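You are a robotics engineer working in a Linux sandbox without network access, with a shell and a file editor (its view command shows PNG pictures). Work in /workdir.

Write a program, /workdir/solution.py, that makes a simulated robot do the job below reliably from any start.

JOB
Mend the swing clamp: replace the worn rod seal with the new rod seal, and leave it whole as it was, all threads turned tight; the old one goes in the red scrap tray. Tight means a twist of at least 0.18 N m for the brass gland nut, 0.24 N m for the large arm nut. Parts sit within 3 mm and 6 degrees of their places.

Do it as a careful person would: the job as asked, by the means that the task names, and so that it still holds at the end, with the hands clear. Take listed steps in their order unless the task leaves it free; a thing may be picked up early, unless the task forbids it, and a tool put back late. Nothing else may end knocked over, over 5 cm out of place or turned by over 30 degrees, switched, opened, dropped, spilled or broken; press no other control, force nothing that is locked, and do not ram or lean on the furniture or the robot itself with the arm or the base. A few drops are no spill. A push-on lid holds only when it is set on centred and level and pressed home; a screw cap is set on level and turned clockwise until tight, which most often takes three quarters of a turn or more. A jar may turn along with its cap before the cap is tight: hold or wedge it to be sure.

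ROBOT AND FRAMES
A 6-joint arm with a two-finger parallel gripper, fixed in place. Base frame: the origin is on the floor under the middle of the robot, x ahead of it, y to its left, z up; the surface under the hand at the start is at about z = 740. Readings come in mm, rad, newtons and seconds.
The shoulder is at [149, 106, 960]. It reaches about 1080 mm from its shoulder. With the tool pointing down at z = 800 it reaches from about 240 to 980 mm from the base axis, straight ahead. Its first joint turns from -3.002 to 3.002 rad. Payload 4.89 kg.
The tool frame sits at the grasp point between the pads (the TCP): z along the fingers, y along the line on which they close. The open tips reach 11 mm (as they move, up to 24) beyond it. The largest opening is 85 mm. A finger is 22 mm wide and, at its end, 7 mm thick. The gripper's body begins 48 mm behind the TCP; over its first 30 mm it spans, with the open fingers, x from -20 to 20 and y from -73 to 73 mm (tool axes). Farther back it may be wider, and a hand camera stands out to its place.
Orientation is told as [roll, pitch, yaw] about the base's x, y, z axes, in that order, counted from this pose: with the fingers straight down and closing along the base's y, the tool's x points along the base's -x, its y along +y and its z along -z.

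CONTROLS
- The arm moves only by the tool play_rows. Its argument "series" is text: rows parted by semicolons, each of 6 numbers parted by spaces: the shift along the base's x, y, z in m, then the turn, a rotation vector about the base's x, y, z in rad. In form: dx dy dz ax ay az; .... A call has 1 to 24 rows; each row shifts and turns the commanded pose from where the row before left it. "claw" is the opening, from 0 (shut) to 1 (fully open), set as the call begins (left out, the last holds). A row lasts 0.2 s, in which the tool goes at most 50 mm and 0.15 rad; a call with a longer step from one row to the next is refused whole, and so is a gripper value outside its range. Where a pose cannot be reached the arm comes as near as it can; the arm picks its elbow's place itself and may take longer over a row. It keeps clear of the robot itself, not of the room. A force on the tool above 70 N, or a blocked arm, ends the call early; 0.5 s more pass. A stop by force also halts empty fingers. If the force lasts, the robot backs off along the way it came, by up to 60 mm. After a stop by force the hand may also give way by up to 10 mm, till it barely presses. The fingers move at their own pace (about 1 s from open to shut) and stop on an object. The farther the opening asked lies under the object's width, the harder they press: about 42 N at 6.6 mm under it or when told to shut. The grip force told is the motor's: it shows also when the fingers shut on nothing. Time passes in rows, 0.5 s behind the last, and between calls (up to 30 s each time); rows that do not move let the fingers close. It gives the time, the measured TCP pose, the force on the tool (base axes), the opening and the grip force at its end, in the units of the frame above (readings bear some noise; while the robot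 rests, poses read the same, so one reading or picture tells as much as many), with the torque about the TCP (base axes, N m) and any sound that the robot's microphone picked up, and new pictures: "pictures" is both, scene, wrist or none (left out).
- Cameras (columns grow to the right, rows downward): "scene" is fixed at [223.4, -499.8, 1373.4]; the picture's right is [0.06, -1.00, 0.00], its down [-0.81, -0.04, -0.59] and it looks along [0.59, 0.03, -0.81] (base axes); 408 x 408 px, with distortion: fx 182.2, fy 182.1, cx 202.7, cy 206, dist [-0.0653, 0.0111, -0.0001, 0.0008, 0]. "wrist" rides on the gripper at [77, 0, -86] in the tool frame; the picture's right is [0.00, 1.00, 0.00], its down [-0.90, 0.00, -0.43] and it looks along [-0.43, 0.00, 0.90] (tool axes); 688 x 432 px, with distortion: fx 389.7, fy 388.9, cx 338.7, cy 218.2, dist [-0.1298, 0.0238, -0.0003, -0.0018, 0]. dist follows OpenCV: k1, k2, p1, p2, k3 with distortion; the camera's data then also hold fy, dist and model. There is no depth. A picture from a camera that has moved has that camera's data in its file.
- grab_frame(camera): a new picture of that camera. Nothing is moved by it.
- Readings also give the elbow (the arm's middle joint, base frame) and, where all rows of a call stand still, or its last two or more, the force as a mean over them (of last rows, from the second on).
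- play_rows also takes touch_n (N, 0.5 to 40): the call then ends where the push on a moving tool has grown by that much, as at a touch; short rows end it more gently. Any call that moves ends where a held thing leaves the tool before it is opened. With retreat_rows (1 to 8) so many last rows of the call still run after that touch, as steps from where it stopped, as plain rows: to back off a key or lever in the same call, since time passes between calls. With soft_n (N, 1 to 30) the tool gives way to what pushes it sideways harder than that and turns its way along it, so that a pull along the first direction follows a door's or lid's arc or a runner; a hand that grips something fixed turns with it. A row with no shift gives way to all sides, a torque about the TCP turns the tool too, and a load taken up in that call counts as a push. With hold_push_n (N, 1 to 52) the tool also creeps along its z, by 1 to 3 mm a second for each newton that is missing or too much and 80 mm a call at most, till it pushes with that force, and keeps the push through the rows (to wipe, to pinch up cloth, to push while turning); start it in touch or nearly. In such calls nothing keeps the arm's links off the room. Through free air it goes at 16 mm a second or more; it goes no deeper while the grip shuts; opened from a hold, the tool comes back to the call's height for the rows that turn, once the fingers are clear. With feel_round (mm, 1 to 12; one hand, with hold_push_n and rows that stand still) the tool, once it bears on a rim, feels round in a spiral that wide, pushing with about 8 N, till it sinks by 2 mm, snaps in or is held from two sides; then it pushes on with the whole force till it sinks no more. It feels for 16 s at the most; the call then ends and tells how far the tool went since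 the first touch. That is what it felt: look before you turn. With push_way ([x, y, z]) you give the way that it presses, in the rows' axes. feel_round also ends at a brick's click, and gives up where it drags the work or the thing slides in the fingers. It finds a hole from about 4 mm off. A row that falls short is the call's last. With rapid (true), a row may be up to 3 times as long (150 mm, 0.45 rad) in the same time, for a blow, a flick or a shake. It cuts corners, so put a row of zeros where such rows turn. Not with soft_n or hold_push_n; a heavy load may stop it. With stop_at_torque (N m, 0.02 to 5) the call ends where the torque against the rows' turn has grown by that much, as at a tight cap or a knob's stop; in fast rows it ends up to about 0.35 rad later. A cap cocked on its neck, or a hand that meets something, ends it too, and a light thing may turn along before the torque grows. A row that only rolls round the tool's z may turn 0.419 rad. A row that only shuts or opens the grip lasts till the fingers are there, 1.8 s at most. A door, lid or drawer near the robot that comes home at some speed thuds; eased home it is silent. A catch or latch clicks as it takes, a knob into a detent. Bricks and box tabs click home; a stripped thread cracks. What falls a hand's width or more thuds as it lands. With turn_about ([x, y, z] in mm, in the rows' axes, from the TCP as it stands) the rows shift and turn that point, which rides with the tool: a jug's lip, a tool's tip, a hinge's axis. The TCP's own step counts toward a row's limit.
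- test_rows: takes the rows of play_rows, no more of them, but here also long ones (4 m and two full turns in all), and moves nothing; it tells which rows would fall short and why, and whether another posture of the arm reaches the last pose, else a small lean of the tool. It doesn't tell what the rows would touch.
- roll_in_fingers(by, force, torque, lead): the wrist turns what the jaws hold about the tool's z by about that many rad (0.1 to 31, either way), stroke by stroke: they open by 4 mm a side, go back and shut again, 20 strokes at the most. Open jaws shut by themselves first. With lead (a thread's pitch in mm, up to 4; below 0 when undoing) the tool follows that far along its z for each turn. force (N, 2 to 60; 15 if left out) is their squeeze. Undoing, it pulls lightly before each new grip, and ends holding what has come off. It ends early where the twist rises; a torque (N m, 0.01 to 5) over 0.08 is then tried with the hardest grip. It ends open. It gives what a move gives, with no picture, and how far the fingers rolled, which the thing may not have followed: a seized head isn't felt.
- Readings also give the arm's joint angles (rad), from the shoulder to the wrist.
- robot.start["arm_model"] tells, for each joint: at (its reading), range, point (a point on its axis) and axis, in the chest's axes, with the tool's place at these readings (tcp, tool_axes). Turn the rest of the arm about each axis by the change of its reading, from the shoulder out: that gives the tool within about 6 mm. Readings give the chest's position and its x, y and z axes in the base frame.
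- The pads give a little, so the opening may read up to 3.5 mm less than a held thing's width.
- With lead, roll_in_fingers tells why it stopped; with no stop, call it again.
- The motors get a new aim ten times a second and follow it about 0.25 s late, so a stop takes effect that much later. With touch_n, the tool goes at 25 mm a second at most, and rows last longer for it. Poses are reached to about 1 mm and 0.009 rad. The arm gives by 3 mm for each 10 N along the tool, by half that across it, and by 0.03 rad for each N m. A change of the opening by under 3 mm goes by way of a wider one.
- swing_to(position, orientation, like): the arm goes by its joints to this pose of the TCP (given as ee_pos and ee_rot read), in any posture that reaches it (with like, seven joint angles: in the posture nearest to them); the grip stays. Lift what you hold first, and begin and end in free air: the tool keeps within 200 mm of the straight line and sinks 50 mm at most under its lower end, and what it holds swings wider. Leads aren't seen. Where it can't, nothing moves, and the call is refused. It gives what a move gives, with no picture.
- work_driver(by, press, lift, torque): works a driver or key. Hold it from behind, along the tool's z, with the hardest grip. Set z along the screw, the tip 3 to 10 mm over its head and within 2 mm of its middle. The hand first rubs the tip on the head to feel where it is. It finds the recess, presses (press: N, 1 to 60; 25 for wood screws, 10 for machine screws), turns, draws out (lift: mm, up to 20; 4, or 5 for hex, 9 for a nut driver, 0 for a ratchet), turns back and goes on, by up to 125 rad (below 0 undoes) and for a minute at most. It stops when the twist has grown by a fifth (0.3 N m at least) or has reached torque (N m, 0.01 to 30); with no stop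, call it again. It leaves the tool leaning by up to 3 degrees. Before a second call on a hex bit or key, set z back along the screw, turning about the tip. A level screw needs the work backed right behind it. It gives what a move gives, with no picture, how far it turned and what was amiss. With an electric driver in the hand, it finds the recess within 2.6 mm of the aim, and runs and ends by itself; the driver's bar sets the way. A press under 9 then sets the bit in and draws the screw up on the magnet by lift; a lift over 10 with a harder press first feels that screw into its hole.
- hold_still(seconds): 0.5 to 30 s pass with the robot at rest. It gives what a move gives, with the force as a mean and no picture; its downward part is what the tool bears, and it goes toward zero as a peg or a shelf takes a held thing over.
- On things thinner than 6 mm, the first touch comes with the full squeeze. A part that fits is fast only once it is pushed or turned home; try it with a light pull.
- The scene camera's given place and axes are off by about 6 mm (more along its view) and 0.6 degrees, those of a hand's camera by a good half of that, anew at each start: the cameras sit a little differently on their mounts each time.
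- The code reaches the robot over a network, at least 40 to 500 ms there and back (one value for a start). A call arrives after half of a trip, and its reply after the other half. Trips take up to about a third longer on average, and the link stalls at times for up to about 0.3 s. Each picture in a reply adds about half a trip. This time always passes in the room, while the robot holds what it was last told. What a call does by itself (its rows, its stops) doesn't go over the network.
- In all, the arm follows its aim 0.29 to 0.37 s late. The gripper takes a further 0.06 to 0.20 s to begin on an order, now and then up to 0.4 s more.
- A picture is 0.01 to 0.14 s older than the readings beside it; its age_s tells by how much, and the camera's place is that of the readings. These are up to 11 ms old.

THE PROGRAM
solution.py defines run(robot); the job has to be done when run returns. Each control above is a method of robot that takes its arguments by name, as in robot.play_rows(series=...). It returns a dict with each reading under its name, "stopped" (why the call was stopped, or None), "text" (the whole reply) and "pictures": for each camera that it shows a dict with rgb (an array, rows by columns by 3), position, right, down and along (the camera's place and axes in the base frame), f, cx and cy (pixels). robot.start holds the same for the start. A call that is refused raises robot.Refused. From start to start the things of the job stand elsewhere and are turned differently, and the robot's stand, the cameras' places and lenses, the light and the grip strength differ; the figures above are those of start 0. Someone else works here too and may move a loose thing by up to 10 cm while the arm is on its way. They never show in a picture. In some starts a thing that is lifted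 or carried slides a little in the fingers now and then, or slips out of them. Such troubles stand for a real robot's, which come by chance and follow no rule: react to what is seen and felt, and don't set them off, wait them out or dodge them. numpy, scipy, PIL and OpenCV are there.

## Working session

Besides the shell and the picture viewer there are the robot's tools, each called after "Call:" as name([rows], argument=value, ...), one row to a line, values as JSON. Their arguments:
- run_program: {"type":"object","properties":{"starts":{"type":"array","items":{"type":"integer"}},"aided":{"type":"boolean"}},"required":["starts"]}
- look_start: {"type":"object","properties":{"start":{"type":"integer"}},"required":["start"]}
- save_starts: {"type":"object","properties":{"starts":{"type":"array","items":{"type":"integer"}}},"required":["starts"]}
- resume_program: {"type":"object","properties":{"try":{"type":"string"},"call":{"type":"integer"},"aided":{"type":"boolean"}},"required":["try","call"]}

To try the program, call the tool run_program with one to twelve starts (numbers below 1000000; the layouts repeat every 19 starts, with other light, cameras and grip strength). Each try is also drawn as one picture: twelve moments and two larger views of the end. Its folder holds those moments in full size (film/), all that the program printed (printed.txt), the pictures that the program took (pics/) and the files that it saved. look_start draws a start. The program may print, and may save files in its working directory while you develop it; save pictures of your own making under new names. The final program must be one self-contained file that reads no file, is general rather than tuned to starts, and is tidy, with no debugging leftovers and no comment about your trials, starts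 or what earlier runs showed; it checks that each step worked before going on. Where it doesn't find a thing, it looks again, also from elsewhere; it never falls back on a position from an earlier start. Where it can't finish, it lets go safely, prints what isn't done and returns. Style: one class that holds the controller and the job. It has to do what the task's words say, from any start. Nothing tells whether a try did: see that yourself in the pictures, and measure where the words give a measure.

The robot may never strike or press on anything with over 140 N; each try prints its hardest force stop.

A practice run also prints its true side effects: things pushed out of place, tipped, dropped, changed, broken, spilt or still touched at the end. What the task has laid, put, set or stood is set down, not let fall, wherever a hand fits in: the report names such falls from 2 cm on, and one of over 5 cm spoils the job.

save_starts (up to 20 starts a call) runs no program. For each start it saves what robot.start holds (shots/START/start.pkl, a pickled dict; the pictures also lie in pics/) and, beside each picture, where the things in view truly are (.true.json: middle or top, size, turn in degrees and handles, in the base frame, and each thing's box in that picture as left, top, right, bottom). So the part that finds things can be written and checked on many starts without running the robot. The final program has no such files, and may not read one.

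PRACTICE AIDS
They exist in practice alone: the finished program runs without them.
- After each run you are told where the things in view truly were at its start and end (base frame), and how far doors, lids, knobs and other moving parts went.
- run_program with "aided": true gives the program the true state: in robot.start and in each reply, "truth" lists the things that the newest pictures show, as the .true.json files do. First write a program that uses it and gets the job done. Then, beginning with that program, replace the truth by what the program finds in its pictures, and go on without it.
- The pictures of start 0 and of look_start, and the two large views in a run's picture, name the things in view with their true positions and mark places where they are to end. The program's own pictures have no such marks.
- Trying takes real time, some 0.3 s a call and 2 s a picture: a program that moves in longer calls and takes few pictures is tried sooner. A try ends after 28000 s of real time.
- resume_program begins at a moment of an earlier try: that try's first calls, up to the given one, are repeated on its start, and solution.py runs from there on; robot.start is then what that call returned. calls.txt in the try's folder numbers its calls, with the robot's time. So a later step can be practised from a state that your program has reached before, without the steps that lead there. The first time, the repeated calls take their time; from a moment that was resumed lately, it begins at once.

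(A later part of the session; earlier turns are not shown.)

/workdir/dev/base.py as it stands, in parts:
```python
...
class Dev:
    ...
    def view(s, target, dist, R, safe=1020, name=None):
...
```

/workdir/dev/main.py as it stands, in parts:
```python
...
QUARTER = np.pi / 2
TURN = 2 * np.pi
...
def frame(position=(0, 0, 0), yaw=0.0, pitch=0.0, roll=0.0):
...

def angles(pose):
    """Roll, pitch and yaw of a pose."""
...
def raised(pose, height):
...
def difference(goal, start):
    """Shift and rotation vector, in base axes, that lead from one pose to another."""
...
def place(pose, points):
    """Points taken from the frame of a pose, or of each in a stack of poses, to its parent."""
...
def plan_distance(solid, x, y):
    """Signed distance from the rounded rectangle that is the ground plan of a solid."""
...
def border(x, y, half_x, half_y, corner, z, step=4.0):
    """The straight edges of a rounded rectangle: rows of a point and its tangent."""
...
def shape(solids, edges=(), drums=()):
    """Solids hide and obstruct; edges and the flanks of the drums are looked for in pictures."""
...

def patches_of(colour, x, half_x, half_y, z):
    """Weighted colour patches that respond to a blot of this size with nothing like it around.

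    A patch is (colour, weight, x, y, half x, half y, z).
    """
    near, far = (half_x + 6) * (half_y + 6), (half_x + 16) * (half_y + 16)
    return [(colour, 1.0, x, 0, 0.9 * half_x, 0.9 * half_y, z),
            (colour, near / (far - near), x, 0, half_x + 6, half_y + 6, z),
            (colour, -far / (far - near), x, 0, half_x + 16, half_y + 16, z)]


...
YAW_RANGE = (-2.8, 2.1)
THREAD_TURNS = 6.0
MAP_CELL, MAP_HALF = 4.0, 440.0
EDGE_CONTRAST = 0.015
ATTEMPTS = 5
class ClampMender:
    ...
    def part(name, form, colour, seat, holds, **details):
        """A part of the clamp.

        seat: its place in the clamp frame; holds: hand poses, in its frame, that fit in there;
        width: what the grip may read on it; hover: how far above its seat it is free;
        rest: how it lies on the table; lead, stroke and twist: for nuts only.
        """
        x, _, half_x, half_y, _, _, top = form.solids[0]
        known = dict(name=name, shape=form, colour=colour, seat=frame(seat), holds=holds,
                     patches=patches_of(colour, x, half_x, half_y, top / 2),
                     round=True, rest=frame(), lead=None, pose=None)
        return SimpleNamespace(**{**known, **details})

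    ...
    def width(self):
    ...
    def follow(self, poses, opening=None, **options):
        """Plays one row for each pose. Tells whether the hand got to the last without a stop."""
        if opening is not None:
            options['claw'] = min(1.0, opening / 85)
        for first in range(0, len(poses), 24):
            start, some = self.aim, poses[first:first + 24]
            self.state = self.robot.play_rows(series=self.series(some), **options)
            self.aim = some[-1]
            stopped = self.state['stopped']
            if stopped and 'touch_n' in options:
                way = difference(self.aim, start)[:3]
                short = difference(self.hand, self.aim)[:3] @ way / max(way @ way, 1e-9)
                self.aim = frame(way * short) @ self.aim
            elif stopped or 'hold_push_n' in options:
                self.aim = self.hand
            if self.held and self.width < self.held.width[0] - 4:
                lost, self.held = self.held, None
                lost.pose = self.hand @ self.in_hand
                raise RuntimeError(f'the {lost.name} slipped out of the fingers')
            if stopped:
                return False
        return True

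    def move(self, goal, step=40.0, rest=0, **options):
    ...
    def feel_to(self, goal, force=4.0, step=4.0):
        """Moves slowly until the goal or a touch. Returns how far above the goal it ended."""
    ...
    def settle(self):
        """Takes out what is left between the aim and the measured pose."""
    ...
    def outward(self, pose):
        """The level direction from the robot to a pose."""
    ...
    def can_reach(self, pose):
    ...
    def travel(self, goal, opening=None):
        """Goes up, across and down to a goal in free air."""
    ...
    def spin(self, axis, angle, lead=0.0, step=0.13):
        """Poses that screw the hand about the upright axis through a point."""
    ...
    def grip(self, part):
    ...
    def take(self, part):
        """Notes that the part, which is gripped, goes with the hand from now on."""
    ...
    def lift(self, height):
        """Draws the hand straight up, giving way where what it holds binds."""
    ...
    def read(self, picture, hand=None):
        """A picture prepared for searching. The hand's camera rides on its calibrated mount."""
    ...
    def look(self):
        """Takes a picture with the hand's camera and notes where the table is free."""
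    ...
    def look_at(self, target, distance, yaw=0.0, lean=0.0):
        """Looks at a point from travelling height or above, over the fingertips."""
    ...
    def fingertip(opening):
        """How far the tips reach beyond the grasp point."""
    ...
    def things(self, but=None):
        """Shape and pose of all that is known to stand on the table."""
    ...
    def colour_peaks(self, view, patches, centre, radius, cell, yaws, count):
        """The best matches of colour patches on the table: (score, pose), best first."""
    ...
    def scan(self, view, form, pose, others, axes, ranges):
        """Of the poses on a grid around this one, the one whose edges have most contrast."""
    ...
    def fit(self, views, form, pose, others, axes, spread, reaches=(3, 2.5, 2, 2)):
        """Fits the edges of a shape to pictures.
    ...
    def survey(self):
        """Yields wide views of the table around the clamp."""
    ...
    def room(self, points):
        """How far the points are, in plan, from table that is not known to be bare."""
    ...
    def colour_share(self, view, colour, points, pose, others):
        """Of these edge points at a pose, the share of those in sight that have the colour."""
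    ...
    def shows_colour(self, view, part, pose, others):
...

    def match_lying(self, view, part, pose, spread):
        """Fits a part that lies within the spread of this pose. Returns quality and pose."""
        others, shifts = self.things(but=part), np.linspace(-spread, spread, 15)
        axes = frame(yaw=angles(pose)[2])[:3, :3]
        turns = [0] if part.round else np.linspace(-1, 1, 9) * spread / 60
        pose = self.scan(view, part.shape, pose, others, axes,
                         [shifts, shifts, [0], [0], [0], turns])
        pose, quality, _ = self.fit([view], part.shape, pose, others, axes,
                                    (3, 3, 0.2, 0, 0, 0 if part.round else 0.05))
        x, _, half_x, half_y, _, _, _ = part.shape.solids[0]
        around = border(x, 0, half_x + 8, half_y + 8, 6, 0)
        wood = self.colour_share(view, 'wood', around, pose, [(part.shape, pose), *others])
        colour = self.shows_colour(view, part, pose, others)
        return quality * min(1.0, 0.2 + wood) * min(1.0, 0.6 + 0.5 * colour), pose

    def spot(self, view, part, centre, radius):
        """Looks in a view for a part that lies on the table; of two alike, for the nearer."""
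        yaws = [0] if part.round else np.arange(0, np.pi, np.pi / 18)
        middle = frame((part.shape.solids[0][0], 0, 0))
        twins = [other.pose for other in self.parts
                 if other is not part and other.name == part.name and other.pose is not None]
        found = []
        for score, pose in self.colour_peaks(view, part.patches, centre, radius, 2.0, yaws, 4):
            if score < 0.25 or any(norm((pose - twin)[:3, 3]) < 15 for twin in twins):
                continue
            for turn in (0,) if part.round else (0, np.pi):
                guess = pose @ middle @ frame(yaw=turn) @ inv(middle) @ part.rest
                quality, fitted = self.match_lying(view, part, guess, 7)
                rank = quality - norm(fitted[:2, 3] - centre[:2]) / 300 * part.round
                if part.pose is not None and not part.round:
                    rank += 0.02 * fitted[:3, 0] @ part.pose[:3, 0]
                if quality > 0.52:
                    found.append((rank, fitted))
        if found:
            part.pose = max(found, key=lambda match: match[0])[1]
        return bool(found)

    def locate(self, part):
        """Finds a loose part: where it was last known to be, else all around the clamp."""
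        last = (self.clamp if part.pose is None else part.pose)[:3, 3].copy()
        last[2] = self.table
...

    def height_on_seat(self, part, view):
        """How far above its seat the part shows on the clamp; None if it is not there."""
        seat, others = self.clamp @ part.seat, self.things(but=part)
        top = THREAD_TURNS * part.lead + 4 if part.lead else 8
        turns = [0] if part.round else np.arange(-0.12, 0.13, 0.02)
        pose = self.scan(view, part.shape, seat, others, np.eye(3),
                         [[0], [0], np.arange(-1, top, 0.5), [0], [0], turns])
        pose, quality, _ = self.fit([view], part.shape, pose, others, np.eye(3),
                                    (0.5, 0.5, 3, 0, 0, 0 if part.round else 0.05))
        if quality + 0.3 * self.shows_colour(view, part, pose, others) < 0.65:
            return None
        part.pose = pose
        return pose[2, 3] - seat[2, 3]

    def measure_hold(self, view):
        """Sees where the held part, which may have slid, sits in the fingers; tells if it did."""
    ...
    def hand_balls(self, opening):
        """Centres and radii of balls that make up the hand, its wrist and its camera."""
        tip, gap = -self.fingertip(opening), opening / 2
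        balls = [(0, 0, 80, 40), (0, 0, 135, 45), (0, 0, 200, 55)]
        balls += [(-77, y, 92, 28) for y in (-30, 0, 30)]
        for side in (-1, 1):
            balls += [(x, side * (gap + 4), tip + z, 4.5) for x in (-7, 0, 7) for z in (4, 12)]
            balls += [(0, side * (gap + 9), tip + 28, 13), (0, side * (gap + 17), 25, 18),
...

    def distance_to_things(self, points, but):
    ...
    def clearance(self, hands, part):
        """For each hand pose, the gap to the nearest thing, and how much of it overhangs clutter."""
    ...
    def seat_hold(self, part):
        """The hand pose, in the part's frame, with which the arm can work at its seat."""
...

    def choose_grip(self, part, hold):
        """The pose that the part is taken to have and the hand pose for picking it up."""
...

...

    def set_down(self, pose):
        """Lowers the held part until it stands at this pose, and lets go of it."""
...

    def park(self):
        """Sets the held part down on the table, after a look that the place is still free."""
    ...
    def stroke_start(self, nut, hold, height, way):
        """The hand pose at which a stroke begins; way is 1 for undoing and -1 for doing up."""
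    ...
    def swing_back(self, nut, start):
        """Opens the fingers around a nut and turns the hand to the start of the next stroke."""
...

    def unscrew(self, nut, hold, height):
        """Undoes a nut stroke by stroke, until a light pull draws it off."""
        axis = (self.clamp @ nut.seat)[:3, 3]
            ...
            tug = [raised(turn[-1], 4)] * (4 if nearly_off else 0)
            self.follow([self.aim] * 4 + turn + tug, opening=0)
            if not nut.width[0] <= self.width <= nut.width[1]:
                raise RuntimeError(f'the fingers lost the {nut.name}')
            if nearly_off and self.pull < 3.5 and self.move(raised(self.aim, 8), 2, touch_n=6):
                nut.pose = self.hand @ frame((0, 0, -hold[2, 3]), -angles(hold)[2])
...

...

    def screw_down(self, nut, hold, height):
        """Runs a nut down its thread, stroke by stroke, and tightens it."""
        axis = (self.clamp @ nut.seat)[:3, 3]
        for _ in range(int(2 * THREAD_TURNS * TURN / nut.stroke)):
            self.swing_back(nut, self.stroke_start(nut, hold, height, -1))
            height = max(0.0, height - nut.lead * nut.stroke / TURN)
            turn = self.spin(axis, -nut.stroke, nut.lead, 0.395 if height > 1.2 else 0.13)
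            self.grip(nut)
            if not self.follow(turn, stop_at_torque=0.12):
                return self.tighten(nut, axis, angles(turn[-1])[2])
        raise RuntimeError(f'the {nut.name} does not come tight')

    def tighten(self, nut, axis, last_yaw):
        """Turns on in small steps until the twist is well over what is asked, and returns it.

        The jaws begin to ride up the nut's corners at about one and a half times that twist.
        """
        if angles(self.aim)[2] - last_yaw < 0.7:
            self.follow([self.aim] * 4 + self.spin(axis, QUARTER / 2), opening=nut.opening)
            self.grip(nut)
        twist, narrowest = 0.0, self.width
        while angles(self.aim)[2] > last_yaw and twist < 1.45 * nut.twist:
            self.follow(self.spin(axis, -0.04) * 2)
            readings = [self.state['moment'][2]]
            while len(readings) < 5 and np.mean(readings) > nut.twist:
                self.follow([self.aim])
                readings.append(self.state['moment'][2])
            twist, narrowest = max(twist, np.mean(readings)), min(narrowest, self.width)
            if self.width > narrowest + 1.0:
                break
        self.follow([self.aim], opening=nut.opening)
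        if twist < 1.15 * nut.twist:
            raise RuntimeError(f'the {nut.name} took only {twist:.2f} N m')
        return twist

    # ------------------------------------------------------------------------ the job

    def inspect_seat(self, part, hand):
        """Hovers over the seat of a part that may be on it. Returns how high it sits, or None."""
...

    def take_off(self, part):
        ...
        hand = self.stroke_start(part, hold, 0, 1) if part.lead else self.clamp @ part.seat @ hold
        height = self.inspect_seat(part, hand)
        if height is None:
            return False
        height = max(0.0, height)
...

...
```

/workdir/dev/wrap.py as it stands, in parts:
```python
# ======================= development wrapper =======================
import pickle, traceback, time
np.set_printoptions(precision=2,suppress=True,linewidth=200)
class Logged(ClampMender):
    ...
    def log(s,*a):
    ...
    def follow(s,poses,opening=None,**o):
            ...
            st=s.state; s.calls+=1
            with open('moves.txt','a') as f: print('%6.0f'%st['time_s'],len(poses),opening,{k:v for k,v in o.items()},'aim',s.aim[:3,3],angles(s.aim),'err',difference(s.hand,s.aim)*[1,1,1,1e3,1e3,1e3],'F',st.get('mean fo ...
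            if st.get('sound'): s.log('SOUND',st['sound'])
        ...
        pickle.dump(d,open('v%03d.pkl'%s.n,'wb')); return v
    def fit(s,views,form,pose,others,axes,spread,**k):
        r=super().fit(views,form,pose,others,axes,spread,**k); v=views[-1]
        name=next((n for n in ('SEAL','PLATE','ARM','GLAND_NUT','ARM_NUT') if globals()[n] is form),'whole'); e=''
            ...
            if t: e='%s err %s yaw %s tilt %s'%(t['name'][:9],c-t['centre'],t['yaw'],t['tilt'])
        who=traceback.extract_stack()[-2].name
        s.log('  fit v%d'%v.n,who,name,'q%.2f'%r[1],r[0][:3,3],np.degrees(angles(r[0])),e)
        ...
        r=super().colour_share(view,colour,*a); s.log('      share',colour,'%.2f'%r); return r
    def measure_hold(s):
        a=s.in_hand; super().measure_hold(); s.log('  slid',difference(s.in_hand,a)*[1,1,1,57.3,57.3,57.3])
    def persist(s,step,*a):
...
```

```bash
cd /workdir; cat runs/007_start0/printed.txt | cut -c1-220; cat runs/007_start0/solution.py | sed -n '65,200p'; ls runs/007_start0 runs/007_start0/pics
```

```text
at t229 p 790.1 -174.3 851.0 r 0.002 -0.002 -2.319 F -0.3 -0.4 -0.2 M 0.02 0.00 -0.01 w 34.3 g0  
s0 t233 p 789.2 -173.7 851.6 r 0.001 0.000 -0.819 F -3.0 -0.4 -3.4 M 0.05 -0.05 -0.02 w 24.1 g42  
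s4 t258 p 789.7 -174.0 852.6 r -0.002 0.002 -0.819 F -3.5 -0.4 -3.6 M 0.02 -0.13 -0.02 w 21.6 g42  
s8 t284 p 789.4 -173.6 853.9 r -0.004 0.005 -0.815 F -3.7 -0.3 -3.6 M -0.06 -0.08 -0.04 w 22.0 g42  
s12 t310 p 789.4 -173.8 856.1 r 0.000 0.003 -0.819 F -3.8 -0.2 -3.5 M 0.02 -0.08 0.00 w 21.7 g42  
s16 t336 p 789.2 -173.6 857.8 r 0.000 0.000 -0.814 F -3.5 -0.3 -3.6 M 0.05 -0.07 -0.03 w 21.8 g42  
s20 t362 p 789.2 -173.5 859.3 r -0.005 0.004 -0.819 F -3.1 -0.0 -3.6 M 0.00 -0.02 -0.01 w 22.0 g42  
s23 t381 p 789.4 -173.8 861.1 r 0.000 0.001 -0.811 F -4.2 -0.5 -1.5 M 0.03 -0.11 -0.05 w 22.1 g41  
   T brass gland nut [790.0, -174.0, 840.0] -114.0 0 [24.0, 24.0, 18.0]
   T brass gland nut [790.0, -266.0, 833.0] -90.0 0 [24.0, 24.0, 18.0]
lift t384 p 792.2 -173.9 889.8 r 0.007 -0.009 -0.817 F 0.4 -0.7 -0.5 M -0.01 -0.01 -0.01 w 0.0 g31 stopped in row 6: the held thing left the tool; th 
put t394 p 639.7 -90.0 763.8 r 0.000 -0.003 -1.571 F -0.6 -0.2 -0.4 M -0.02 0.02 0.01 w 0.0 g32 stopped in row 7: the force on the tool changed by 
at t412 p 790.0 -265.8 851.4 r 0.000 0.000 -2.318 F -0.2 -0.0 0.1 M -0.01 -0.01 -0.01 w 34.0 g0  
s0 t415 p 789.8 -266.0 851.7 r 0.000 0.002 -0.817 F -0.1 -0.7 -2.7 M -0.03 -0.02 -0.04 w 23.7 g42  
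s4 t441 p 789.7 -266.0 852.6 r -0.002 -0.002 -0.822 F 0.2 -0.2 -4.7 M -0.02 0.00 0.02 w 22.0 g42  
s8 t467 p 789.4 -265.6 854.0 r 0.000 -0.001 -0.817 F -0.3 -0.7 -4.9 M 0.00 0.00 0.02 w 22.1 g42  
s12 t493 p 789.3 -265.8 855.7 r -0.002 0.000 -0.820 F -0.2 -0.6 -4.8 M -0.02 0.01 -0.03 w 22.7 g42  
s16 t518 p 789.8 -266.3 857.9 r 0.002 0.000 -0.822 F 0.4 -0.3 -4.9 M -0.03 0.02 0.02 w 22.0 g42  
s20 t544 p 789.9 -266.5 858.8 r -0.002 -0.002 -0.818 F 0.2 -0.5 -4.8 M -0.04 -0.01 0.02 w 21.8 g42  
s24 t570 p 789.8 -265.5 862.6 r 0.000 -0.004 -0.822 F -0.0 0.3 -0.2 M 0.04 0.01 0.01 w 22.0 g42  
   T brass gland nut [790.0, -174.0, 840.0] -115.0 0 [24.0, 24.0, 18.0]
   T brass gland nut [790.0, -266.0, 843.0] -24.0 0 [24.0, 24.0, 18.0]
lift t573 p 789.9 -265.5 887.3 r 0.000 -0.004 -0.822 F -0.1 -0.1 -0.4 M -0.04 0.05 -0.04 w 22.0 g41  
put t583 p 640.2 -300.2 768.6 r -0.002 -0.003 -1.572 F -0.4 0.1 1.4 M 0.02 -0.02 -0.03 w 22.0 g42 stopped in row 7: the force on the tool changed by 
   T brass gland nut [790.0, -174.0, 840.0] -115.0 0 [24.0, 24.0, 18.0]
   T brass gland nut [640.0, -301.0, 749.0] -67.0 0 [24.0, 24.0, 18.0]
def run(robot):
    d = Dev(robot)
    C = V(790,-220,0.)
    Z=np.zeros(6)
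    A=1.5
    for side,spot in ((1,[-150,130]),(-1,[-150,-80])):
        N=C+[0,46*side,0]
        d.move(N+[0,0,960],rpy(0,0,-1.571-A/2),claw=34/85)
        d.goto(N+[0,0,900]); d.goto(N+[0,0,851],step=10); d.log('at')
        for k in range(40):
            dz=1.25*A/6.283
            d.play([Z]*4+[[0,0,dz/4000,0,0,A/4]]*4+[[0,0,0.002,0,0,0]]+[Z]*3,claw=0); d.p=d.p+[0,0,dz+2]; d.R=rpy(0,0,A)*d.R
            if k%4==0 or d.F[2]>-2: d.log('s%d'%k)
            if d.F[2]>-1.5: break
            d.play([[0,0,-0.002,0,0,0]]+[Z]*3+[[0,0,0,0,0,-A/4]]*4,claw=33/85); d.p=d.p+[0,0,-2]; d.R=rpy(0,0,-A)*d.R
        d.snap('n0'); d.tell('brass')
        d.shift([0,0,25],step=5,still=3); d.log('lift')
        d.shift([0,0,60]); d.move(None,rpy(0,0,-1.571),astep=0.4); d.snap('n%d'%(side+2))
        d.put(C[:2]+spot,740+27,w=40)
    d.claw(85)
    d.view(C+[0,0,840],190,rpy(0,0,0),name='b1'); d.tell('brass')
    d.view(C+[0,0,840],200,rpy(0,-0.7,0.6),name='b2')
    d.move(np.r_[d.p[:2],1000]); d.move(C+[-50,0,1000],rpy(0,0,0))
runs/007_start0:
b1.pkl
b1.png
b2.pkl
b2.png
calls.txt
film
film.png
n0.pkl
n0.png
n1.pkl
n1.png
n3.pkl
n3.png
pics
printed.txt
solution.py

runs/007_start0/pics:
208_wrist.json
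208_wrist.png
212_wrist.json
212_wrist.png
283_wrist.json
283_wrist.png
287_wrist.json
287_wrist.png
299_wrist.json
299_wrist.png
303_wrist.json
303_wrist.png
```

View /workdir/runs/007_start0/film.png

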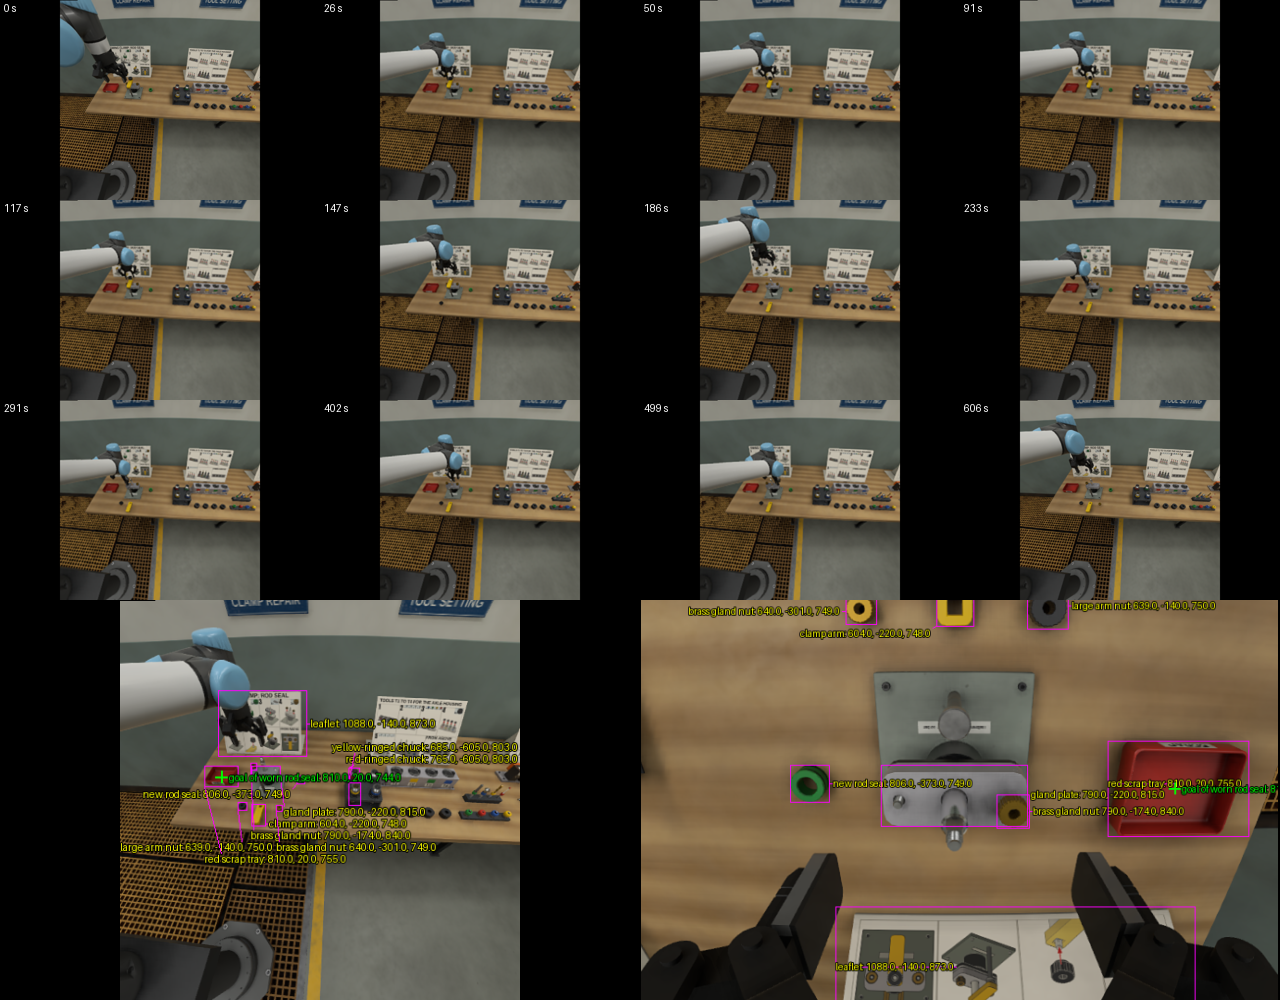

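```bash
cd /workdir/dev; python3 - <<'EOF'
s=open('main.py').read()
def rep(a,b,n=1):
    global s
    assert s.count(a)==n,(a,s.count(a)); s=s.replace(a,b)
i=s.index("    def screw_down(self"); j=s.index("    # ------------------------------------------------------------------------ the job")
s=s[:i]+'''    def screw_down(self, nut, hold, height):
        """Runs a nut down its thread, stroke by stroke, and tightens it. Returns the twist."""
        axis, twist, margin = (self.clamp @ nut.seat)[:3, 3], 0.0, 1.35
        for _ in range(int(2 * THREAD_TURNS * TURN / nut.stroke)):
            self.swing_back(nut, self.stroke_start(nut, hold, height, -1))
            height = max(0.0, height - nut.lead * nut.stroke / TURN)
            turn = self.spin(axis, -nut.stroke, nut.lead, 0.395 if height > 0.9 else 0.13)
            if twist > SNUG:
                self.grip(nut)
                margin = max(1.05, margin - 0.1)
            elif self.turn_nut(nut, turn, stop_at_torque=SNUG):
                continue
            twist = self.tighten(nut, axis, angles(turn[-1])[2])
            if twist > margin * nut.twist:
                self.follow([self.aim], opening=nut.opening)
                return twist
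        raise RuntimeError(f'the {nut.name} does not come tight')

    def tighten(self, nut, axis, last_yaw):
        """Turns on in small steps until the twist is well over what is asked, and returns it.

        It ends sooner at the end of the stroke, or where the jaws ride up the nut's corners.
        """
        twist, narrowest = 0.0, self.width
        while (angles(self.aim)[2] > last_yaw and twist < 1.45 * nut.twist
               and self.width < narrowest + 1.0):
            self.follow(self.spin(axis, -0.04) * 2)
            readings = [self.state['moment'][2]]
            while len(readings) < 5 and np.mean(readings) > nut.twist:
                self.follow([self.aim])
                readings.append(self.state['moment'][2])
            twist, narrowest = max(twist, np.mean(readings)), min(narrowest, self.width)
        return twist

'''+s[j:]
rep("""            self.follow([self.aim] * 4 + turn + tug, opening=0)
            if not nut.width[0] <= self.width <= nut.width[1]:
                raise RuntimeError(f'the fingers lost the {nut.name}')
""","""            self.turn_nut(nut, turn + tug)
""")
rep("""    def unscrew(self, nut, hold, height):
""","""    def turn_nut(self, nut, poses, **options):
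        \"\"\"Closes the fingers on a nut and makes a stroke. Tells whether it ran to its end.\"\"\"
        ran = self.follow([self.aim] * 4 + poses, opening=0, **options)
        if not nut.width[0] <= self.width <= nut.width[1]:
            raise RuntimeError(f'the fingers lost the {nut.name}')
        return ran

    def unscrew(self, nut, hold, height):
""")
rep("""THREAD_TURNS = 6.0
""","""THREAD_TURNS = 6.0
SNUG = 0.12             # the twist, in N m, at which a nut has met its seat
""")
rep("""        height = self.inspect_seat(part, hand)
        if height is None or height > 2:
            raise""","""        height = self.height_on_seat(part, self.look())
        if height is None or height > 2:
            raise""")
open('main.py','w').write(s)
s=open('wrap.py').read()
s=s.replace("""    def measure_hold(s):
        a=s.in_hand; super().measure_hold(); s.log('  slid',difference(s.in_hand,a)*[1,1,1,57.3,57.3,57.3])""","""    def measure_hold(s,v):
        a=s.in_hand; r=super().measure_hold(v); s.log('  slid',s.held.name,r,difference(s.in_hand,a)*[1,1,1,57.3,57.3,57.3]); return r""")
s=s.replace("'w',st['grip_width'],","'w',st['grip_width'],'g',st['grasp_force'],")
s=s.replace("who=traceback.extract_stack()[-2].name","who=[f.name for f in traceback.extract_stack()[:-1] if f.name[0]!='<'][-1]")
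open('wrap.py','w').write(s)
EOF
cd ..; cat dev/main.py dev/wrap.py > solution.py; python3 -c "import solution"
```

```text
(no output)
```

Call:
run_program(starts=[3,4,6,7,8,9], aided=true)

```text
start 3: the program crashed; ended at 148 s after 64 calls; force stops 0; side effects: cl cap is still touched; picture: runs/022_start3/film.png
truly, at the start (base frame, mm): new rod seal middle [765.0, -367.0, 749.0], turned 164.0 degrees; gland plate middle [840.0, -170.0, 815.0], turned -90.0 degrees; clamp arm middle [805.0, -170.0, 871.0], turned -90.0 degrees; brass gland nut middle [840.0, -216.0, 833.0], turned -90.0 degrees; large arm nut middle [840.0, -170.0, 893.0], turned -90.0 degrees; scrap top [860.0, 70.0, 744.0], turned -90.0 degrees
truly, at the end (base frame, mm): new rod seal middle [765.0, -367.0, 749.0], turned 164.0 degrees; gland plate middle [840.0, -170.0, 815.0], turned -90.0 degrees; clamp arm middle [805.0, -170.0, 871.0], turned -90.0 degrees; brass gland nut middle [840.0, -124.0, 833.0], turned -90.0 degrees; brass gland nut middle [840.0, -216.0, 833.0], turned -90.0 degrees; large arm nut middle [758.0, -27.0, 924.0], turned 158.0 degrees; scrap top [860.0, 70.0, 744.0], turned -90.0 degrees; red scrap tray middle [860.0, 70.0, 755.0], turned -90.0 degrees; leaflet middle [1068.0, -145.0, 873.0], turned -86.0 degrees
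Traceback (most recent call last):
  File "solution.py", line 1207, in run
    m.mend()
    ~~~~~~^^
  File "solution.py", line 1147, in mend
    self.persist(*steps[0][1:])
    ~~~~~~~~~~~~^^^^^^^^^^^^^^^
  File "solution.py", line 1197, in persist
    s.step=step.__name__+' '+(a[0].name if a else ''); s.log('STEP',s.step,'calls',s.calls); return super().persist(step,*a)
                                                                                                    ~~~~~~~~~~~~~~~^^^^^^^^^
  File "solution.py", line 1110, in persist
    return step(*arguments)
  File "solution.py", line 1018, in remove
    self.park()
    ~~~~~~~~~^^
  File "solution.py", line 881, in park
    self.measure_hold(self.look())
    ~~~~~~~~~~~~~~~~~^^^^^^^^^^^^^
  File "solution.py", line 1195, in measure_hold
    a=s.in_hand; r=super().measure_hold(v); s.log('  slid',s.held.name,r,difference(s.in_hand,a)*[1,1,1,57.3,57.3,57.3]); return r
                   ~~~~~~~~~~~~~~~~~~~~^^^
  File "solution.py", line 763, in measure_hold
    fits = [self.fit([view], form, guess, [], axes, (1, 0.5, 1, 0, 0.02, 0), (4, 3, 2.5, 2, 2))
            ~~~~~~~~^^^^^^^^^^^^^^^^^^^^^^^^^^^^^^^^^^^^^^^^^^^^^^^^^^^^^^^^^^^^^^^^^^^^^^^^^^^
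TypeError: Logged.fit() takes 7 positional arguments but 8 were given

start 4: the program crashed; ended at 148 s after 64 calls; force stops 0; side effects: cl cap is still touched; picture: runs/022_start4/film.png
truly, at the start (base frame, mm): new rod seal middle [672.0, -392.0, 749.0], turned -174.0 degrees; gland plate middle [840.0, -220.0, 815.0], turned -90.0 degrees; clamp arm middle [805.0, -220.0, 871.0], turned -90.0 degrees; scrap top [860.0, 20.0, 744.0], turned -90.0 degrees
truly, at the end (base frame, mm): gland plate middle [840.0, -220.0, 815.0], turned -90.0 degrees; clamp arm middle [805.0, -220.0, 871.0], turned -90.0 degrees; brass gland nut middle [840.0, -174.0, 833.0], turned -90.0 degrees; large arm nut middle [757.0, -76.0, 925.0], turned 157.0 degrees; scrap top [860.0, 20.0, 744.0], turned -90.0 degrees; red scrap tray middle [860.0, 20.0, 755.0], turned -90.0 degrees; leaflet middle [1147.0, -209.0, 873.0], turned -85.0 degrees
Traceback (most recent call last):
  File "solution.py", line 1207, in run
    m.mend()
    ~~~~~~^^
  File "solution.py", line 1147, in mend
    self.persist(*steps[0][1:])
    ~~~~~~~~~~~~^^^^^^^^^^^^^^^
  File "solution.py", line 1197, in persist
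    s.step=step.__name__+' '+(a[0].name if a else ''); s.log('STEP',s.step,'calls',s.calls); return super().persist(step,*a)
                                                                                                    ~~~~~~~~~~~~~~~^^^^^^^^^
  File "solution.py", line 1110, in persist
    return step(*arguments)
  File "solution.py", line 1018, in remove
    self.park()
    ~~~~~~~~~^^
  File "solution.py", line 881, in park
    self.measure_hold(self.look())
    ~~~~~~~~~~~~~~~~~^^^^^^^^^^^^^
  File "solution.py", line 1195, in measure_hold
    a=s.in_hand; r=super().measure_hold(v); s.log('  slid',s.held.name,r,difference(s.in_hand,a)*[1,1,1,57.3,57.3,57.3]); return r
                   ~~~~~~~~~~~~~~~~~~~~^^^
  File "solution.py", line 763, in measure_hold
    fits = [self.fit([view], form, guess, [], axes, (1, 0.5, 1, 0, 0.02, 0), (4, 3, 2.5, 2, 2))
            ~~~~~~~~^^^^^^^^^^^^^^^^^^^^^^^^^^^^^^^^^^^^^^^^^^^^^^^^^^^^^^^^^^^^^^^^^^^^^^^^^^^
TypeError: Logged.fit() takes 7 positional arguments but 8 were given

start 6: the program crashed; ended at 155 s after 65 calls; force stops 0; side effects: cl cap is still touched; picture: runs/022_start6/film.png
truly, at the start (base frame, mm): new rod seal middle [652.0, -372.0, 749.0], turned -148.0 degrees; gland plate middle [690.0, -220.0, 815.0], turned -90.0 degrees; clamp arm middle [655.0, -220.0, 871.0], turned -90.0 degrees; brass gland nut middle [690.0, -174.0, 833.0], turned -90.0 degrees; brass gland nut middle [690.0, -266.0, 833.0], turned -90.0 degrees; large arm nut middle [690.0, -220.0, 893.0], turned -90.0 degrees; scrap top [710.0, 20.0, 744.0], turned -90.0 degrees; red scrap tray middle [710.0, 20.0, 755.0], turned -90.0 degrees
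truly, at the end (base frame, mm): new rod seal middle [652.0, -372.0, 749.0], turned -148.0 degrees; gland plate middle [690.0, -220.0, 815.0], turned -90.0 degrees; clamp arm middle [655.0, -220.0, 871.0], turned -90.0 degrees; brass gland nut middle [690.0, -174.0, 833.0], turned -90.0 degrees; brass gland nut middle [690.0, -266.0, 833.0], turned -90.0 degrees; large arm nut middle [607.0, -77.0, 925.0], turned 157.0 degrees; scrap top [710.0, 20.0, 744.0], turned -90.0 degrees; red scrap tray middle [710.0, 20.0, 755.0], turned -90.0 degrees; leaflet middle [952.0, -152.0, 873.0], turned -74.0 degrees
Traceback (most recent call last):
  File "solution.py", line 1207, in run
    m.mend()
    ~~~~~~^^
  File "solution.py", line 1147, in mend
    self.persist(*steps[0][1:])
    ~~~~~~~~~~~~^^^^^^^^^^^^^^^
  File "solution.py", line 1197, in persist
    s.step=step.__name__+' '+(a[0].name if a else ''); s.log('STEP',s.step,'calls',s.calls); return super().persist(step,*a)
                                                                                                    ~~~~~~~~~~~~~~~^^^^^^^^^
  File "solution.py", line 1110, in persist
    return step(*arguments)
  File "solution.py", line 1018, in remove
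    self.park()
    ~~~~~~~~~^^
  File "solution.py", line 881, in park
    self.measure_hold(self.look())
    ~~~~~~~~~~~~~~~~~^^^^^^^^^^^^^
  File "solution.py", line 1195, in measure_hold
    a=s.in_hand; r=super().measure_hold(v); s.log('  slid',s.held.name,r,difference(s.in_hand,a)*[1,1,1,57.3,57.3,57.3]); return r
                   ~~~~~~~~~~~~~~~~~~~~^^^
  File "solution.py", line 763, in measure_hold
    fits = [self.fit([view], form, guess, [], axes, (1, 0.5, 1, 0, 0.02, 0), (4, 3, 2.5, 2, 2))
            ~~~~~~~~^^^^^^^^^^^^^^^^^^^^^^^^^^^^^^^^^^^^^^^^^^^^^^^^^^^^^^^^^^^^^^^^^^^^^^^^^^^
TypeError: Logged.fit() takes 7 positional arguments but 8 were given

start 7: the program crashed; ended at 157 s after 64 calls; force stops 0; side effects: cl cap is still touched; picture: runs/022_start7/film.png
truly, at the start (base frame, mm): new rod seal middle [700.0, -295.0, 749.0], turned -24.0 degrees; gland plate middle [740.0, -170.0, 815.0], turned -90.0 degrees; clamp arm middle [705.0, -170.0, 871.0], turned -90.0 degrees; brass gland nut middle [740.0, -124.0, 833.0], turned -90.0 degrees; brass gland nut middle [740.0, -216.0, 833.0], turned -90.0 degrees; large arm nut middle [740.0, -170.0, 893.0], turned -90.0 degrees; scrap top [760.0, 70.0, 744.0], turned -90.0 degrees
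truly, at the end (base frame, mm): new rod seal middle [700.0, -295.0, 749.0], turned -24.0 degrees; gland plate middle [740.0, -170.0, 815.0], turned -90.0 degrees; clamp arm middle [705.0, -170.0, 871.0], turned -90.0 degrees; brass gland nut middle [740.0, -124.0, 833.0], turned -90.0 degrees; brass gland nut middle [740.0, -216.0, 833.0], turned -90.0 degrees; large arm nut middle [584.0, -121.0, 924.0], turned 158.0 degrees; scrap top [760.0, 70.0, 744.0], turned -90.0 degrees; red scrap tray middle [760.0, 70.0, 755.0], turned -90.0 degrees; leaflet middle [949.0, -246.0, 873.0], turned -82.0 degrees
Traceback (most recent call last):
  File "solution.py", line 1207, in run
    m.mend()
    ~~~~~~^^
  File "solution.py", line 1147, in mend
    self.persist(*steps[0][1:])
    ~~~~~~~~~~~~^^^^^^^^^^^^^^^
  File "solution.py", line 1197, in persist
    s.step=step.__name__+' '+(a[0].name if a else ''); s.log('STEP',s.step,'calls',s.calls); return super().persist(step,*a)
                                                                                                    ~~~~~~~~~~~~~~~^^^^^^^^^
  File "solution.py", line 1110, in persist
    return step(*arguments)
  File "solution.py", line 1018, in remove
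    self.park()
    ~~~~~~~~~^^
  File "solution.py", line 881, in park
    self.measure_hold(self.look())
    ~~~~~~~~~~~~~~~~~^^^^^^^^^^^^^
  File "solution.py", line 1195, in measure_hold
    a=s.in_hand; r=super().measure_hold(v); s.log('  slid',s.held.name,r,difference(s.in_hand,a)*[1,1,1,57.3,57.3,57.3]); return r
                   ~~~~~~~~~~~~~~~~~~~~^^^
  File "solution.py", line 763, in measure_hold
    fits = [self.fit([view], form, guess, [], axes, (1, 0.5, 1, 0, 0.02, 0), (4, 3, 2.5, 2, 2))
            ~~~~~~~~^^^^^^^^^^^^^^^^^^^^^^^^^^^^^^^^^^^^^^^^^^^^^^^^^^^^^^^^^^^^^^^^^^^^^^^^^^^
TypeError: Logged.fit() takes 7 positional arguments but 8 were given

start 8: the program crashed; ended at 165 s after 69 calls; force stops 0; side effects: cl cap is still touched; picture: runs/022_start8/film.png
truly, at the start (base frame, mm): new rod seal middle [629.0, -424.0, 749.0], turned 5.0 degrees; gland plate middle [690.0, -220.0, 815.0], turned -90.0 degrees; clamp arm middle [655.0, -220.0, 871.0], turned -90.0 degrees; brass gland nut middle [690.0, -266.0, 833.0], turned -90.0 degrees; large arm nut middle [690.0, -220.0, 893.0], turned -90.0 degrees; scrap top [710.0, 20.0, 744.0], turned -90.0 degrees; yellow-ringed chuck middle [585.0, -605.0, 803.0], turned 0.0 degrees; blue-ringed chuck middle [585.0, -685.0, 803.0], turned 0.0 degrees; red-ringed chuck middle [665.0, -605.0, 803.0], turned -90.0 degrees; green-ringed chuck middle [665.0, -685.0, 803.0], turned -90.0 degrees
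truly, at the end (base frame, mm): new rod seal middle [629.0, -424.0, 749.0], turned 5.0 degrees; gland plate middle [690.0, -220.0, 815.0], turned -90.0 degrees; clamp arm middle [655.0, -220.0, 871.0], turned -90.0 degrees; brass gland nut middle [690.0, -174.0, 833.0], turned -90.0 degrees; brass gland nut middle [690.0, -266.0, 833.0], turned -90.0 degrees; large arm nut middle [605.0, -76.0, 926.0], turned 158.0 degrees; scrap top [710.0, 20.0, 744.0], turned -90.0 degrees; red scrap tray middle [710.0, 20.0, 755.0], turned -90.0 degrees; leaflet middle [1013.0, -136.0, 873.0], turned -92.0 degrees
Traceback (most recent call last):
  File "solution.py", line 1207, in run
    m.mend()
    ~~~~~~^^
  File "solution.py", line 1147, in mend
    self.persist(*steps[0][1:])
    ~~~~~~~~~~~~^^^^^^^^^^^^^^^
  File "solution.py", line 1197, in persist
    s.step=step.__name__+' '+(a[0].name if a else ''); s.log('STEP',s.step,'calls',s.calls); return super().persist(step,*a)
                                                                                                    ~~~~~~~~~~~~~~~^^^^^^^^^
  File "solution.py", line 1110, in persist
    return step(*arguments)
  File "solution.py", line 1018, in remove
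    self.park()
    ~~~~~~~~~^^
  File "solution.py", line 881, in park
    self.measure_hold(self.look())
    ~~~~~~~~~~~~~~~~~^^^^^^^^^^^^^
  File "solution.py", line 1195, in measure_hold
    a=s.in_hand; r=super().measure_hold(v); s.log('  slid',s.held.name,r,difference(s.in_hand,a)*[1,1,1,57.3,57.3,57.3]); return r
                   ~~~~~~~~~~~~~~~~~~~~^^^
  File "solution.py", line 763, in measure_hold
    fits = [self.fit([view], form, guess, [], axes, (1, 0.5, 1, 0, 0.02, 0), (4, 3, 2.5, 2, 2))
            ~~~~~~~~^^^^^^^^^^^^^^^^^^^^^^^^^^^^^^^^^^^^^^^^^^^^^^^^^^^^^^^^^^^^^^^^^^^^^^^^^^^
TypeError: Logged.fit() takes 7 positional arguments but 8 were given

start 9: the program crashed; ended at 145 s after 64 calls; force stops 0; side effects: cl cap is still touched; picture: runs/022_start9/film.png
truly, at the start (base frame, mm): new rod seal middle [801.0, -492.0, 749.0], turned 137.0 degrees; gland plate middle [840.0, -270.0, 815.0], turned -90.0 degrees; clamp arm middle [805.0, -270.0, 871.0], turned -90.0 degrees; brass gland nut middle [840.0, -224.0, 833.0], turned -90.0 degrees; brass gland nut middle [840.0, -316.0, 833.0], turned -90.0 degrees; large arm nut middle [840.0, -270.0, 893.0], turned -90.0 degrees; scrap top [860.0, -30.0, 744.0], turned -90.0 degrees; red scrap tray middle [860.0, -30.0, 755.0], turned -90.0 degrees
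truly, at the end (base frame, mm): new rod seal middle [801.0, -492.0, 749.0], turned 137.0 degrees; gland plate middle [840.0, -270.0, 815.0], turned -90.0 degrees; clamp arm middle [805.0, -270.0, 871.0], turned -90.0 degrees; brass gland nut middle [840.0, -224.0, 833.0], turned -90.0 degrees; brass gland nut middle [840.0, -316.0, 833.0], turned -90.0 degrees; large arm nut middle [756.0, -126.0, 924.0], turned 158.0 degrees; scrap top [860.0, -30.0, 744.0], turned -90.0 degrees; red scrap tray middle [860.0, -30.0, 755.0], turned -90.0 degrees; leaflet middle [1112.0, -265.0, 873.0], turned -91.0 degrees
Traceback (most recent call last):
  File "solution.py", line 1207, in run
    m.mend()
    ~~~~~~^^
  File "solution.py", line 1147, in mend
    self.persist(*steps[0][1:])
    ~~~~~~~~~~~~^^^^^^^^^^^^^^^
  File "solution.py", line 1197, in persist
    s.step=step.__name__+' '+(a[0].name if a else ''); s.log('STEP',s.step,'calls',s.calls); return super().persist(step,*a)
                                                                                                    ~~~~~~~~~~~~~~~^^^^^^^^^
  File "solution.py", line 1110, in persist
    return step(*arguments)
  File "solution.py", line 1018, in remove
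    self.park()
    ~~~~~~~~~^^
  File "solution.py", line 881, in park
    self.measure_hold(self.look())
    ~~~~~~~~~~~~~~~~~^^^^^^^^^^^^^
  File "solution.py", line 1195, in measure_hold
    a=s.in_hand; r=super().measure_hold(v); s.log('  slid',s.held.name,r,difference(s.in_hand,a)*[1,1,1,57.3,57.3,57.3]); return r
                   ~~~~~~~~~~~~~~~~~~~~^^^
  File "solution.py", line 763, in measure_hold
    fits = [self.fit([view], form, guess, [], axes, (1, 0.5, 1, 0, 0.02, 0), (4, 3, 2.5, 2, 2))
            ~~~~~~~~^^^^^^^^^^^^^^^^^^^^^^^^^^^^^^^^^^^^^^^^^^^^^^^^^^^^^^^^^^^^^^^^^^^^^^^^^^^
TypeError: Logged.fit() takes 7 positional arguments but 8 were given
```

```bash
cd /workdir/dev; cp main.py main_v2.py; python3 - <<'EOF'
s=open('wrap.py').read()
s=s.replace("def fit(s,views,form,pose,others,axes,spread,**k):\n        r=super().fit(views,form,pose,others,axes,spread,**k)","def fit(s,views,form,*a,**k):\n        r=super().fit(views,form,*a,**k)")
s=s.replace("import pickle, traceback, time","import pickle, traceback, time, warnings\nwarnings.filterwarnings('ignore',message='Gimbal')")
open('wrap.py','w').write(s)

s=open('main.py').read()
def rep(a,b,n=1):
    global s
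    assert s.count(a)==n,(a,s.count(a)); s=s.replace(a,b)
def block(a,b,new):
    global s
    i=s.index(a); j=s.index(b,i); s=s[:i]+new+s[j:]
rep('''def patches_of(colour''','''def stance(form, quarters):
    """How a round shape lies when it is tipped over by so many quarter turns."""
    radius, height = form.solids[0][2], form.solids[0][6]
    middle = radius if quarters % 2 else height / 2
    return frame((0, 0, middle), pitch=quarters * QUARTER) @ frame((0, 0, -height / 2))


def tipped(pose):
    """By how many quarter turns a pose is tipped over."""
    return int(round(np.arccos(np.clip(pose[2, 2], -1, 1)) / QUARTER))


def patches_of(colour''')
rep("round=True, rest=frame(), lead=None, pose=None)","round=True, rest=frame(), lead=None, pose=None, fallen=False)")
rep("""                lost.pose = self.hand @ self.in_hand
""","""                lost.pose, lost.fallen = self.hand @ self.in_hand, True
""")
block("    def match_lying(self","    def height_on_seat(self",'''    def match_lying(self, view, part, pose, spread):
        """Fits a part that lies within the spread of this pose. Returns quality and pose."""
        others, shifts = self.things(but=part), np.linspace(-spread, spread, 15)
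        swivel = spread / 30 if tipped(pose) == 1 else 0 if part.round else spread / 60
        pose = self.scan(view, part.shape, pose, others, np.eye(3), [
            shifts, shifts, [0], [0], [0], np.unique(np.linspace(-swivel, swivel, 9))])
        pose, quality, _ = self.fit([view], part.shape, pose, others, np.eye(3),
                                    (3, 3, 0.2, 0, 0, 0.05 if swivel else 0))
        x, _, half_x, half_y, _, _, top = part.shape.solids[0]
        middle = place(pose, (x, 0, top / 2))
        if middle[2] < self.table + top + 1:
            ground = frame((*middle[:2], self.table), 0 if part.round else angles(pose)[2])
            around = border(0, 0, half_x + 8, half_y + 8, 6, 0)
            wood = self.colour_share(view, 'wood', around, ground, [(part.shape, pose), *others])
            quality *= min(1.0, 0.2 + wood)
        return quality * min(1.0, 0.6 + 0.5 * self.shows_colour(view, part, pose, others)), pose

    def ways_to_lie(self, view, part, peak):
        """The poses that a part may have whose colour shows at this place on the table.

        One that has fallen may lie on something higher along the line of sight, or tipped over.
        """
        places, rests = [peak], [part.rest]
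        x, _, _, _, _, _, top = part.shape.solids[0]
        if not part.round:
            rests.append(frame((2 * x, 0, 0), np.pi) @ part.rest)
        elif part.fallen:
            rests += [frame(yaw=yaw) @ stance(part.shape, 1) for yaw in np.arange(12) * TURN / 12]
            rests += [stance(part.shape, 2)] if part.lead else []
        ray = view.camera[:3, 3] - place(peak, (x, 0, top / 2))
        for form, pose in self.things(but=part) if part.fallen else []:
            for solid in form.solids:
                shift = ray * (pose[2, 3] + solid[6] - self.table) / ray[2]
                middle = place(inv(pose) @ frame(shift) @ peak, (x, 0, 0))
                if min(solid[2:4]) > 12 and plan_distance(solid, *middle[:2]) < 0:
                    places.append(frame(shift) @ peak)
        return [at @ rest for at in places for rest in rests]

    def spot(self, view, part, centre, radius):
        """Looks in a view for a loose part; of two alike, for the nearer."""
        yaws = [0] if part.round else np.arange(0, np.pi, np.pi / 18)
        twins = [other.pose for other in self.parts
                 if other is not part and other.name == part.name and other.pose is not None]
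        found = []
        for score, peak in self.colour_peaks(view, part.patches, centre, radius, 2.0, yaws, 4):
            for guess in self.ways_to_lie(view, part, peak) if score > 0.25 else []:
                quality, pose = self.match_lying(view, part, guess, 7)
                rank = quality - norm(pose[:2, 3] - centre[:2]) / 600 * part.round
                if part.pose is not None and not part.round:
                    rank += 0.02 * pose[:3, 0] @ part.pose[:3, 0]
                if quality > 0.52 and all(norm((pose - twin)[:3, 3]) > 15 for twin in twins):
                    found.append((rank, pose))
        if found:
            part.pose = max(found, key=lambda match: match[0])[1]
        return bool(found)

    def locate(self, part):
        """Finds a loose part: where it was last known to be, else all around the clamp."""
        last = (self.clamp if part.pose is None else part.pose)[:3, 3].copy()
        last[2] = self.table
        seen = (self.spot(self.look_at(last, 300), part, last, 150)
                or any(self.spot(view, part, last, 450) for view in self.survey()))
        if seen and part.fallen:
            last = part.pose[:3, 3]
            seen = self.spot(self.look_at(last, 200, lean=0.3), part, last, 40)
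        if not seen:
            part.fallen = True
            raise RuntimeError(f'the {part.name} was not found')

''')
rep("top = THREAD_TURNS * part.lead + 4 if part.lead else 8","top = part.hover - 8 if part.fallen else THREAD_TURNS * part.lead + 4 if part.lead else 8")
rep("balls = [(0, 0, 80, 40), (0, 0, 135, 45), (0, 0, 200, 55)]","balls = [(0, 0, 80, 40), (0, 0, 135, 45), (0, 0, 200, 55), (0, 0, 270, 70)]")
block("    def choose_grip(self","    def set_down(self",'''    def tipping_holds(self, part):
        """Holds by which a round part that lies tipped over can be turned up by a quarter."""
        radius, height = part.shape.solids[0][2], part.shape.solids[0][6]
        middle = frame((0, 0, height / 2), pitch=(1 - tipped(part.pose)) * QUARTER)
        back = frame((0, 0, self.fingertip(2 * radius) - 2))
        return [middle @ frame(yaw=yaw, pitch=pitch) @ back
                for yaw, pitch in ((0, -0.55), (np.pi, QUARTER - 0.55))]

    def choose_grip(self, part):
        """The pose that the part is taken to have and the hand pose for picking it up."""
        poses, holds = [part.pose], [self.seat_hold(part)]
        if tipped(part.pose):
            holds = self.tipping_holds(part)
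        elif not part.round:
            holds += part.holds
        if part.round and tipped(part.pose) != 1:
            poses = [part.pose @ frame(yaw=yaw) for yaw in np.arange(24) * TURN / 24]
        options = [(pose, pose @ hold) for hold in holds for pose in poses]
        gap, overhang = self.clearance([hand for _, hand in options], part)
        cost = 0.03 * overhang - np.minimum(gap, 15)
        cost += [abs(angles(hand)[2]) for _, hand in options] if part.round else [0, 12, 12]
        for index in np.argsort(cost):
            if gap[index] > 0 and self.can_reach(raised(options[index][1], 45)):
                return options[index]
        raise RuntimeError(f'there is no room to grip the {part.name}')

    def grasp(self, part):
        """Grips a part that has just been seen, after a close look, and lifts it."""
        pose, hand = self.choose_grip(part)
        hold = inv(pose) @ hand
        self.travel(raised(hand, 45), opening=part.opening + 6)
        quality, pose = self.match_lying(self.look(), part, pose, 4)
        if quality < 0.45:
            raise RuntimeError(f'the {part.name} is no longer where it was seen')
        part.pose, hand = pose, pose @ hold
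        self.move(raised(hand, 25), rest=2)
        self.settle()
        if self.feel_to(hand) > 3.5:
            raise RuntimeError(f'the fingers met something above the {part.name}')
        self.grip(part)
        self.take(part)
        self.lift(15)

    def pick_up(self, part):
        """Finds a loose part, stands it up if it is tipped over, and lifts it."""
        for _ in range(4):
            self.locate(part)
            quarters = tipped(part.pose)
            self.grasp(part)
            if not quarters:
                part.fallen = False
                return
            self.park()
        raise RuntimeError(f'the {part.name} does not stay upright')

    def choose_place(self, part):
        """A pose on bare table near the clamp for the held part, with room for the hand.

        A round part is turned up as far as the hold on it allows.
        """
        rests = [frame(yaw=angles(self.clamp)[2]) @ part.rest]
        if part.round:
            rest = stance(part.shape, int(self.in_hand[2, 2] < 0.2))
            heading = angles(rest @ inv(self.in_hand))[2]
            rests = [frame(yaw=yaw - heading) @ rest for yaw in (0, -QUARTER, QUARTER)]
        ticks = np.arange(-264, 265, 12)
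        poses = np.array([frame(self.clamp[:3, 3] + (x, y, 0)) @ rest
                          for x, y in product(ticks, ticks) for rest in rests])
        x, _, half_x, half_y, _, _, _ = part.shape.solids[0]
        outline = np.vstack([border(x, 0, half_x, half_y, 0, 5, 12)[:, :3], [x, 0, 5]])
        points = place(poses, outline)
        margin = np.minimum(self.room(points), self.distance_to_things(points, part)).min(axis=1)
        hands = poses @ inv(self.in_hand)
        gap, overhang = self.clearance(hands, part)
        offsets = poses[:, :3, 3] - self.clamp[:3, 3]
        cost = (norm(offsets, axis=1) + np.maximum(offsets @ self.outward(self.clamp), -60)
                + 0.1 * overhang - 4 * np.minimum(margin, 42) - 2 * np.minimum(gap, 35)
                - 20 * hands[:, 1, 1])
        fitting = np.flatnonzero((margin > 20) & (gap > 10))
        for index in fitting[np.argsort(cost[fitting])][:40]:
            if self.can_reach(raised(hands[index], 45)):
                return poses[index]
        raise RuntimeError(f'there is no free place for the {part.name}')

''')
open('main.py','w').write(s)
EOF
grep -n "def shows_colour" -A6 main.py
```

```text
700:    def shows_colour(self, view, part, pose, others):
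701-        x, _, half_x, half_y, _, _, top = part.shape.solids[0]
702-        face = ring(x, 0, 0.76 * min(half_x, half_y), top)
703-        return self.colour_share(view, part.colour, face, pose, others)
704-
705-    def match_lying(self, view, part, pose, spread):
706-        """Fits a part that lies within the spread of this pose. Returns quality and pose."""
```

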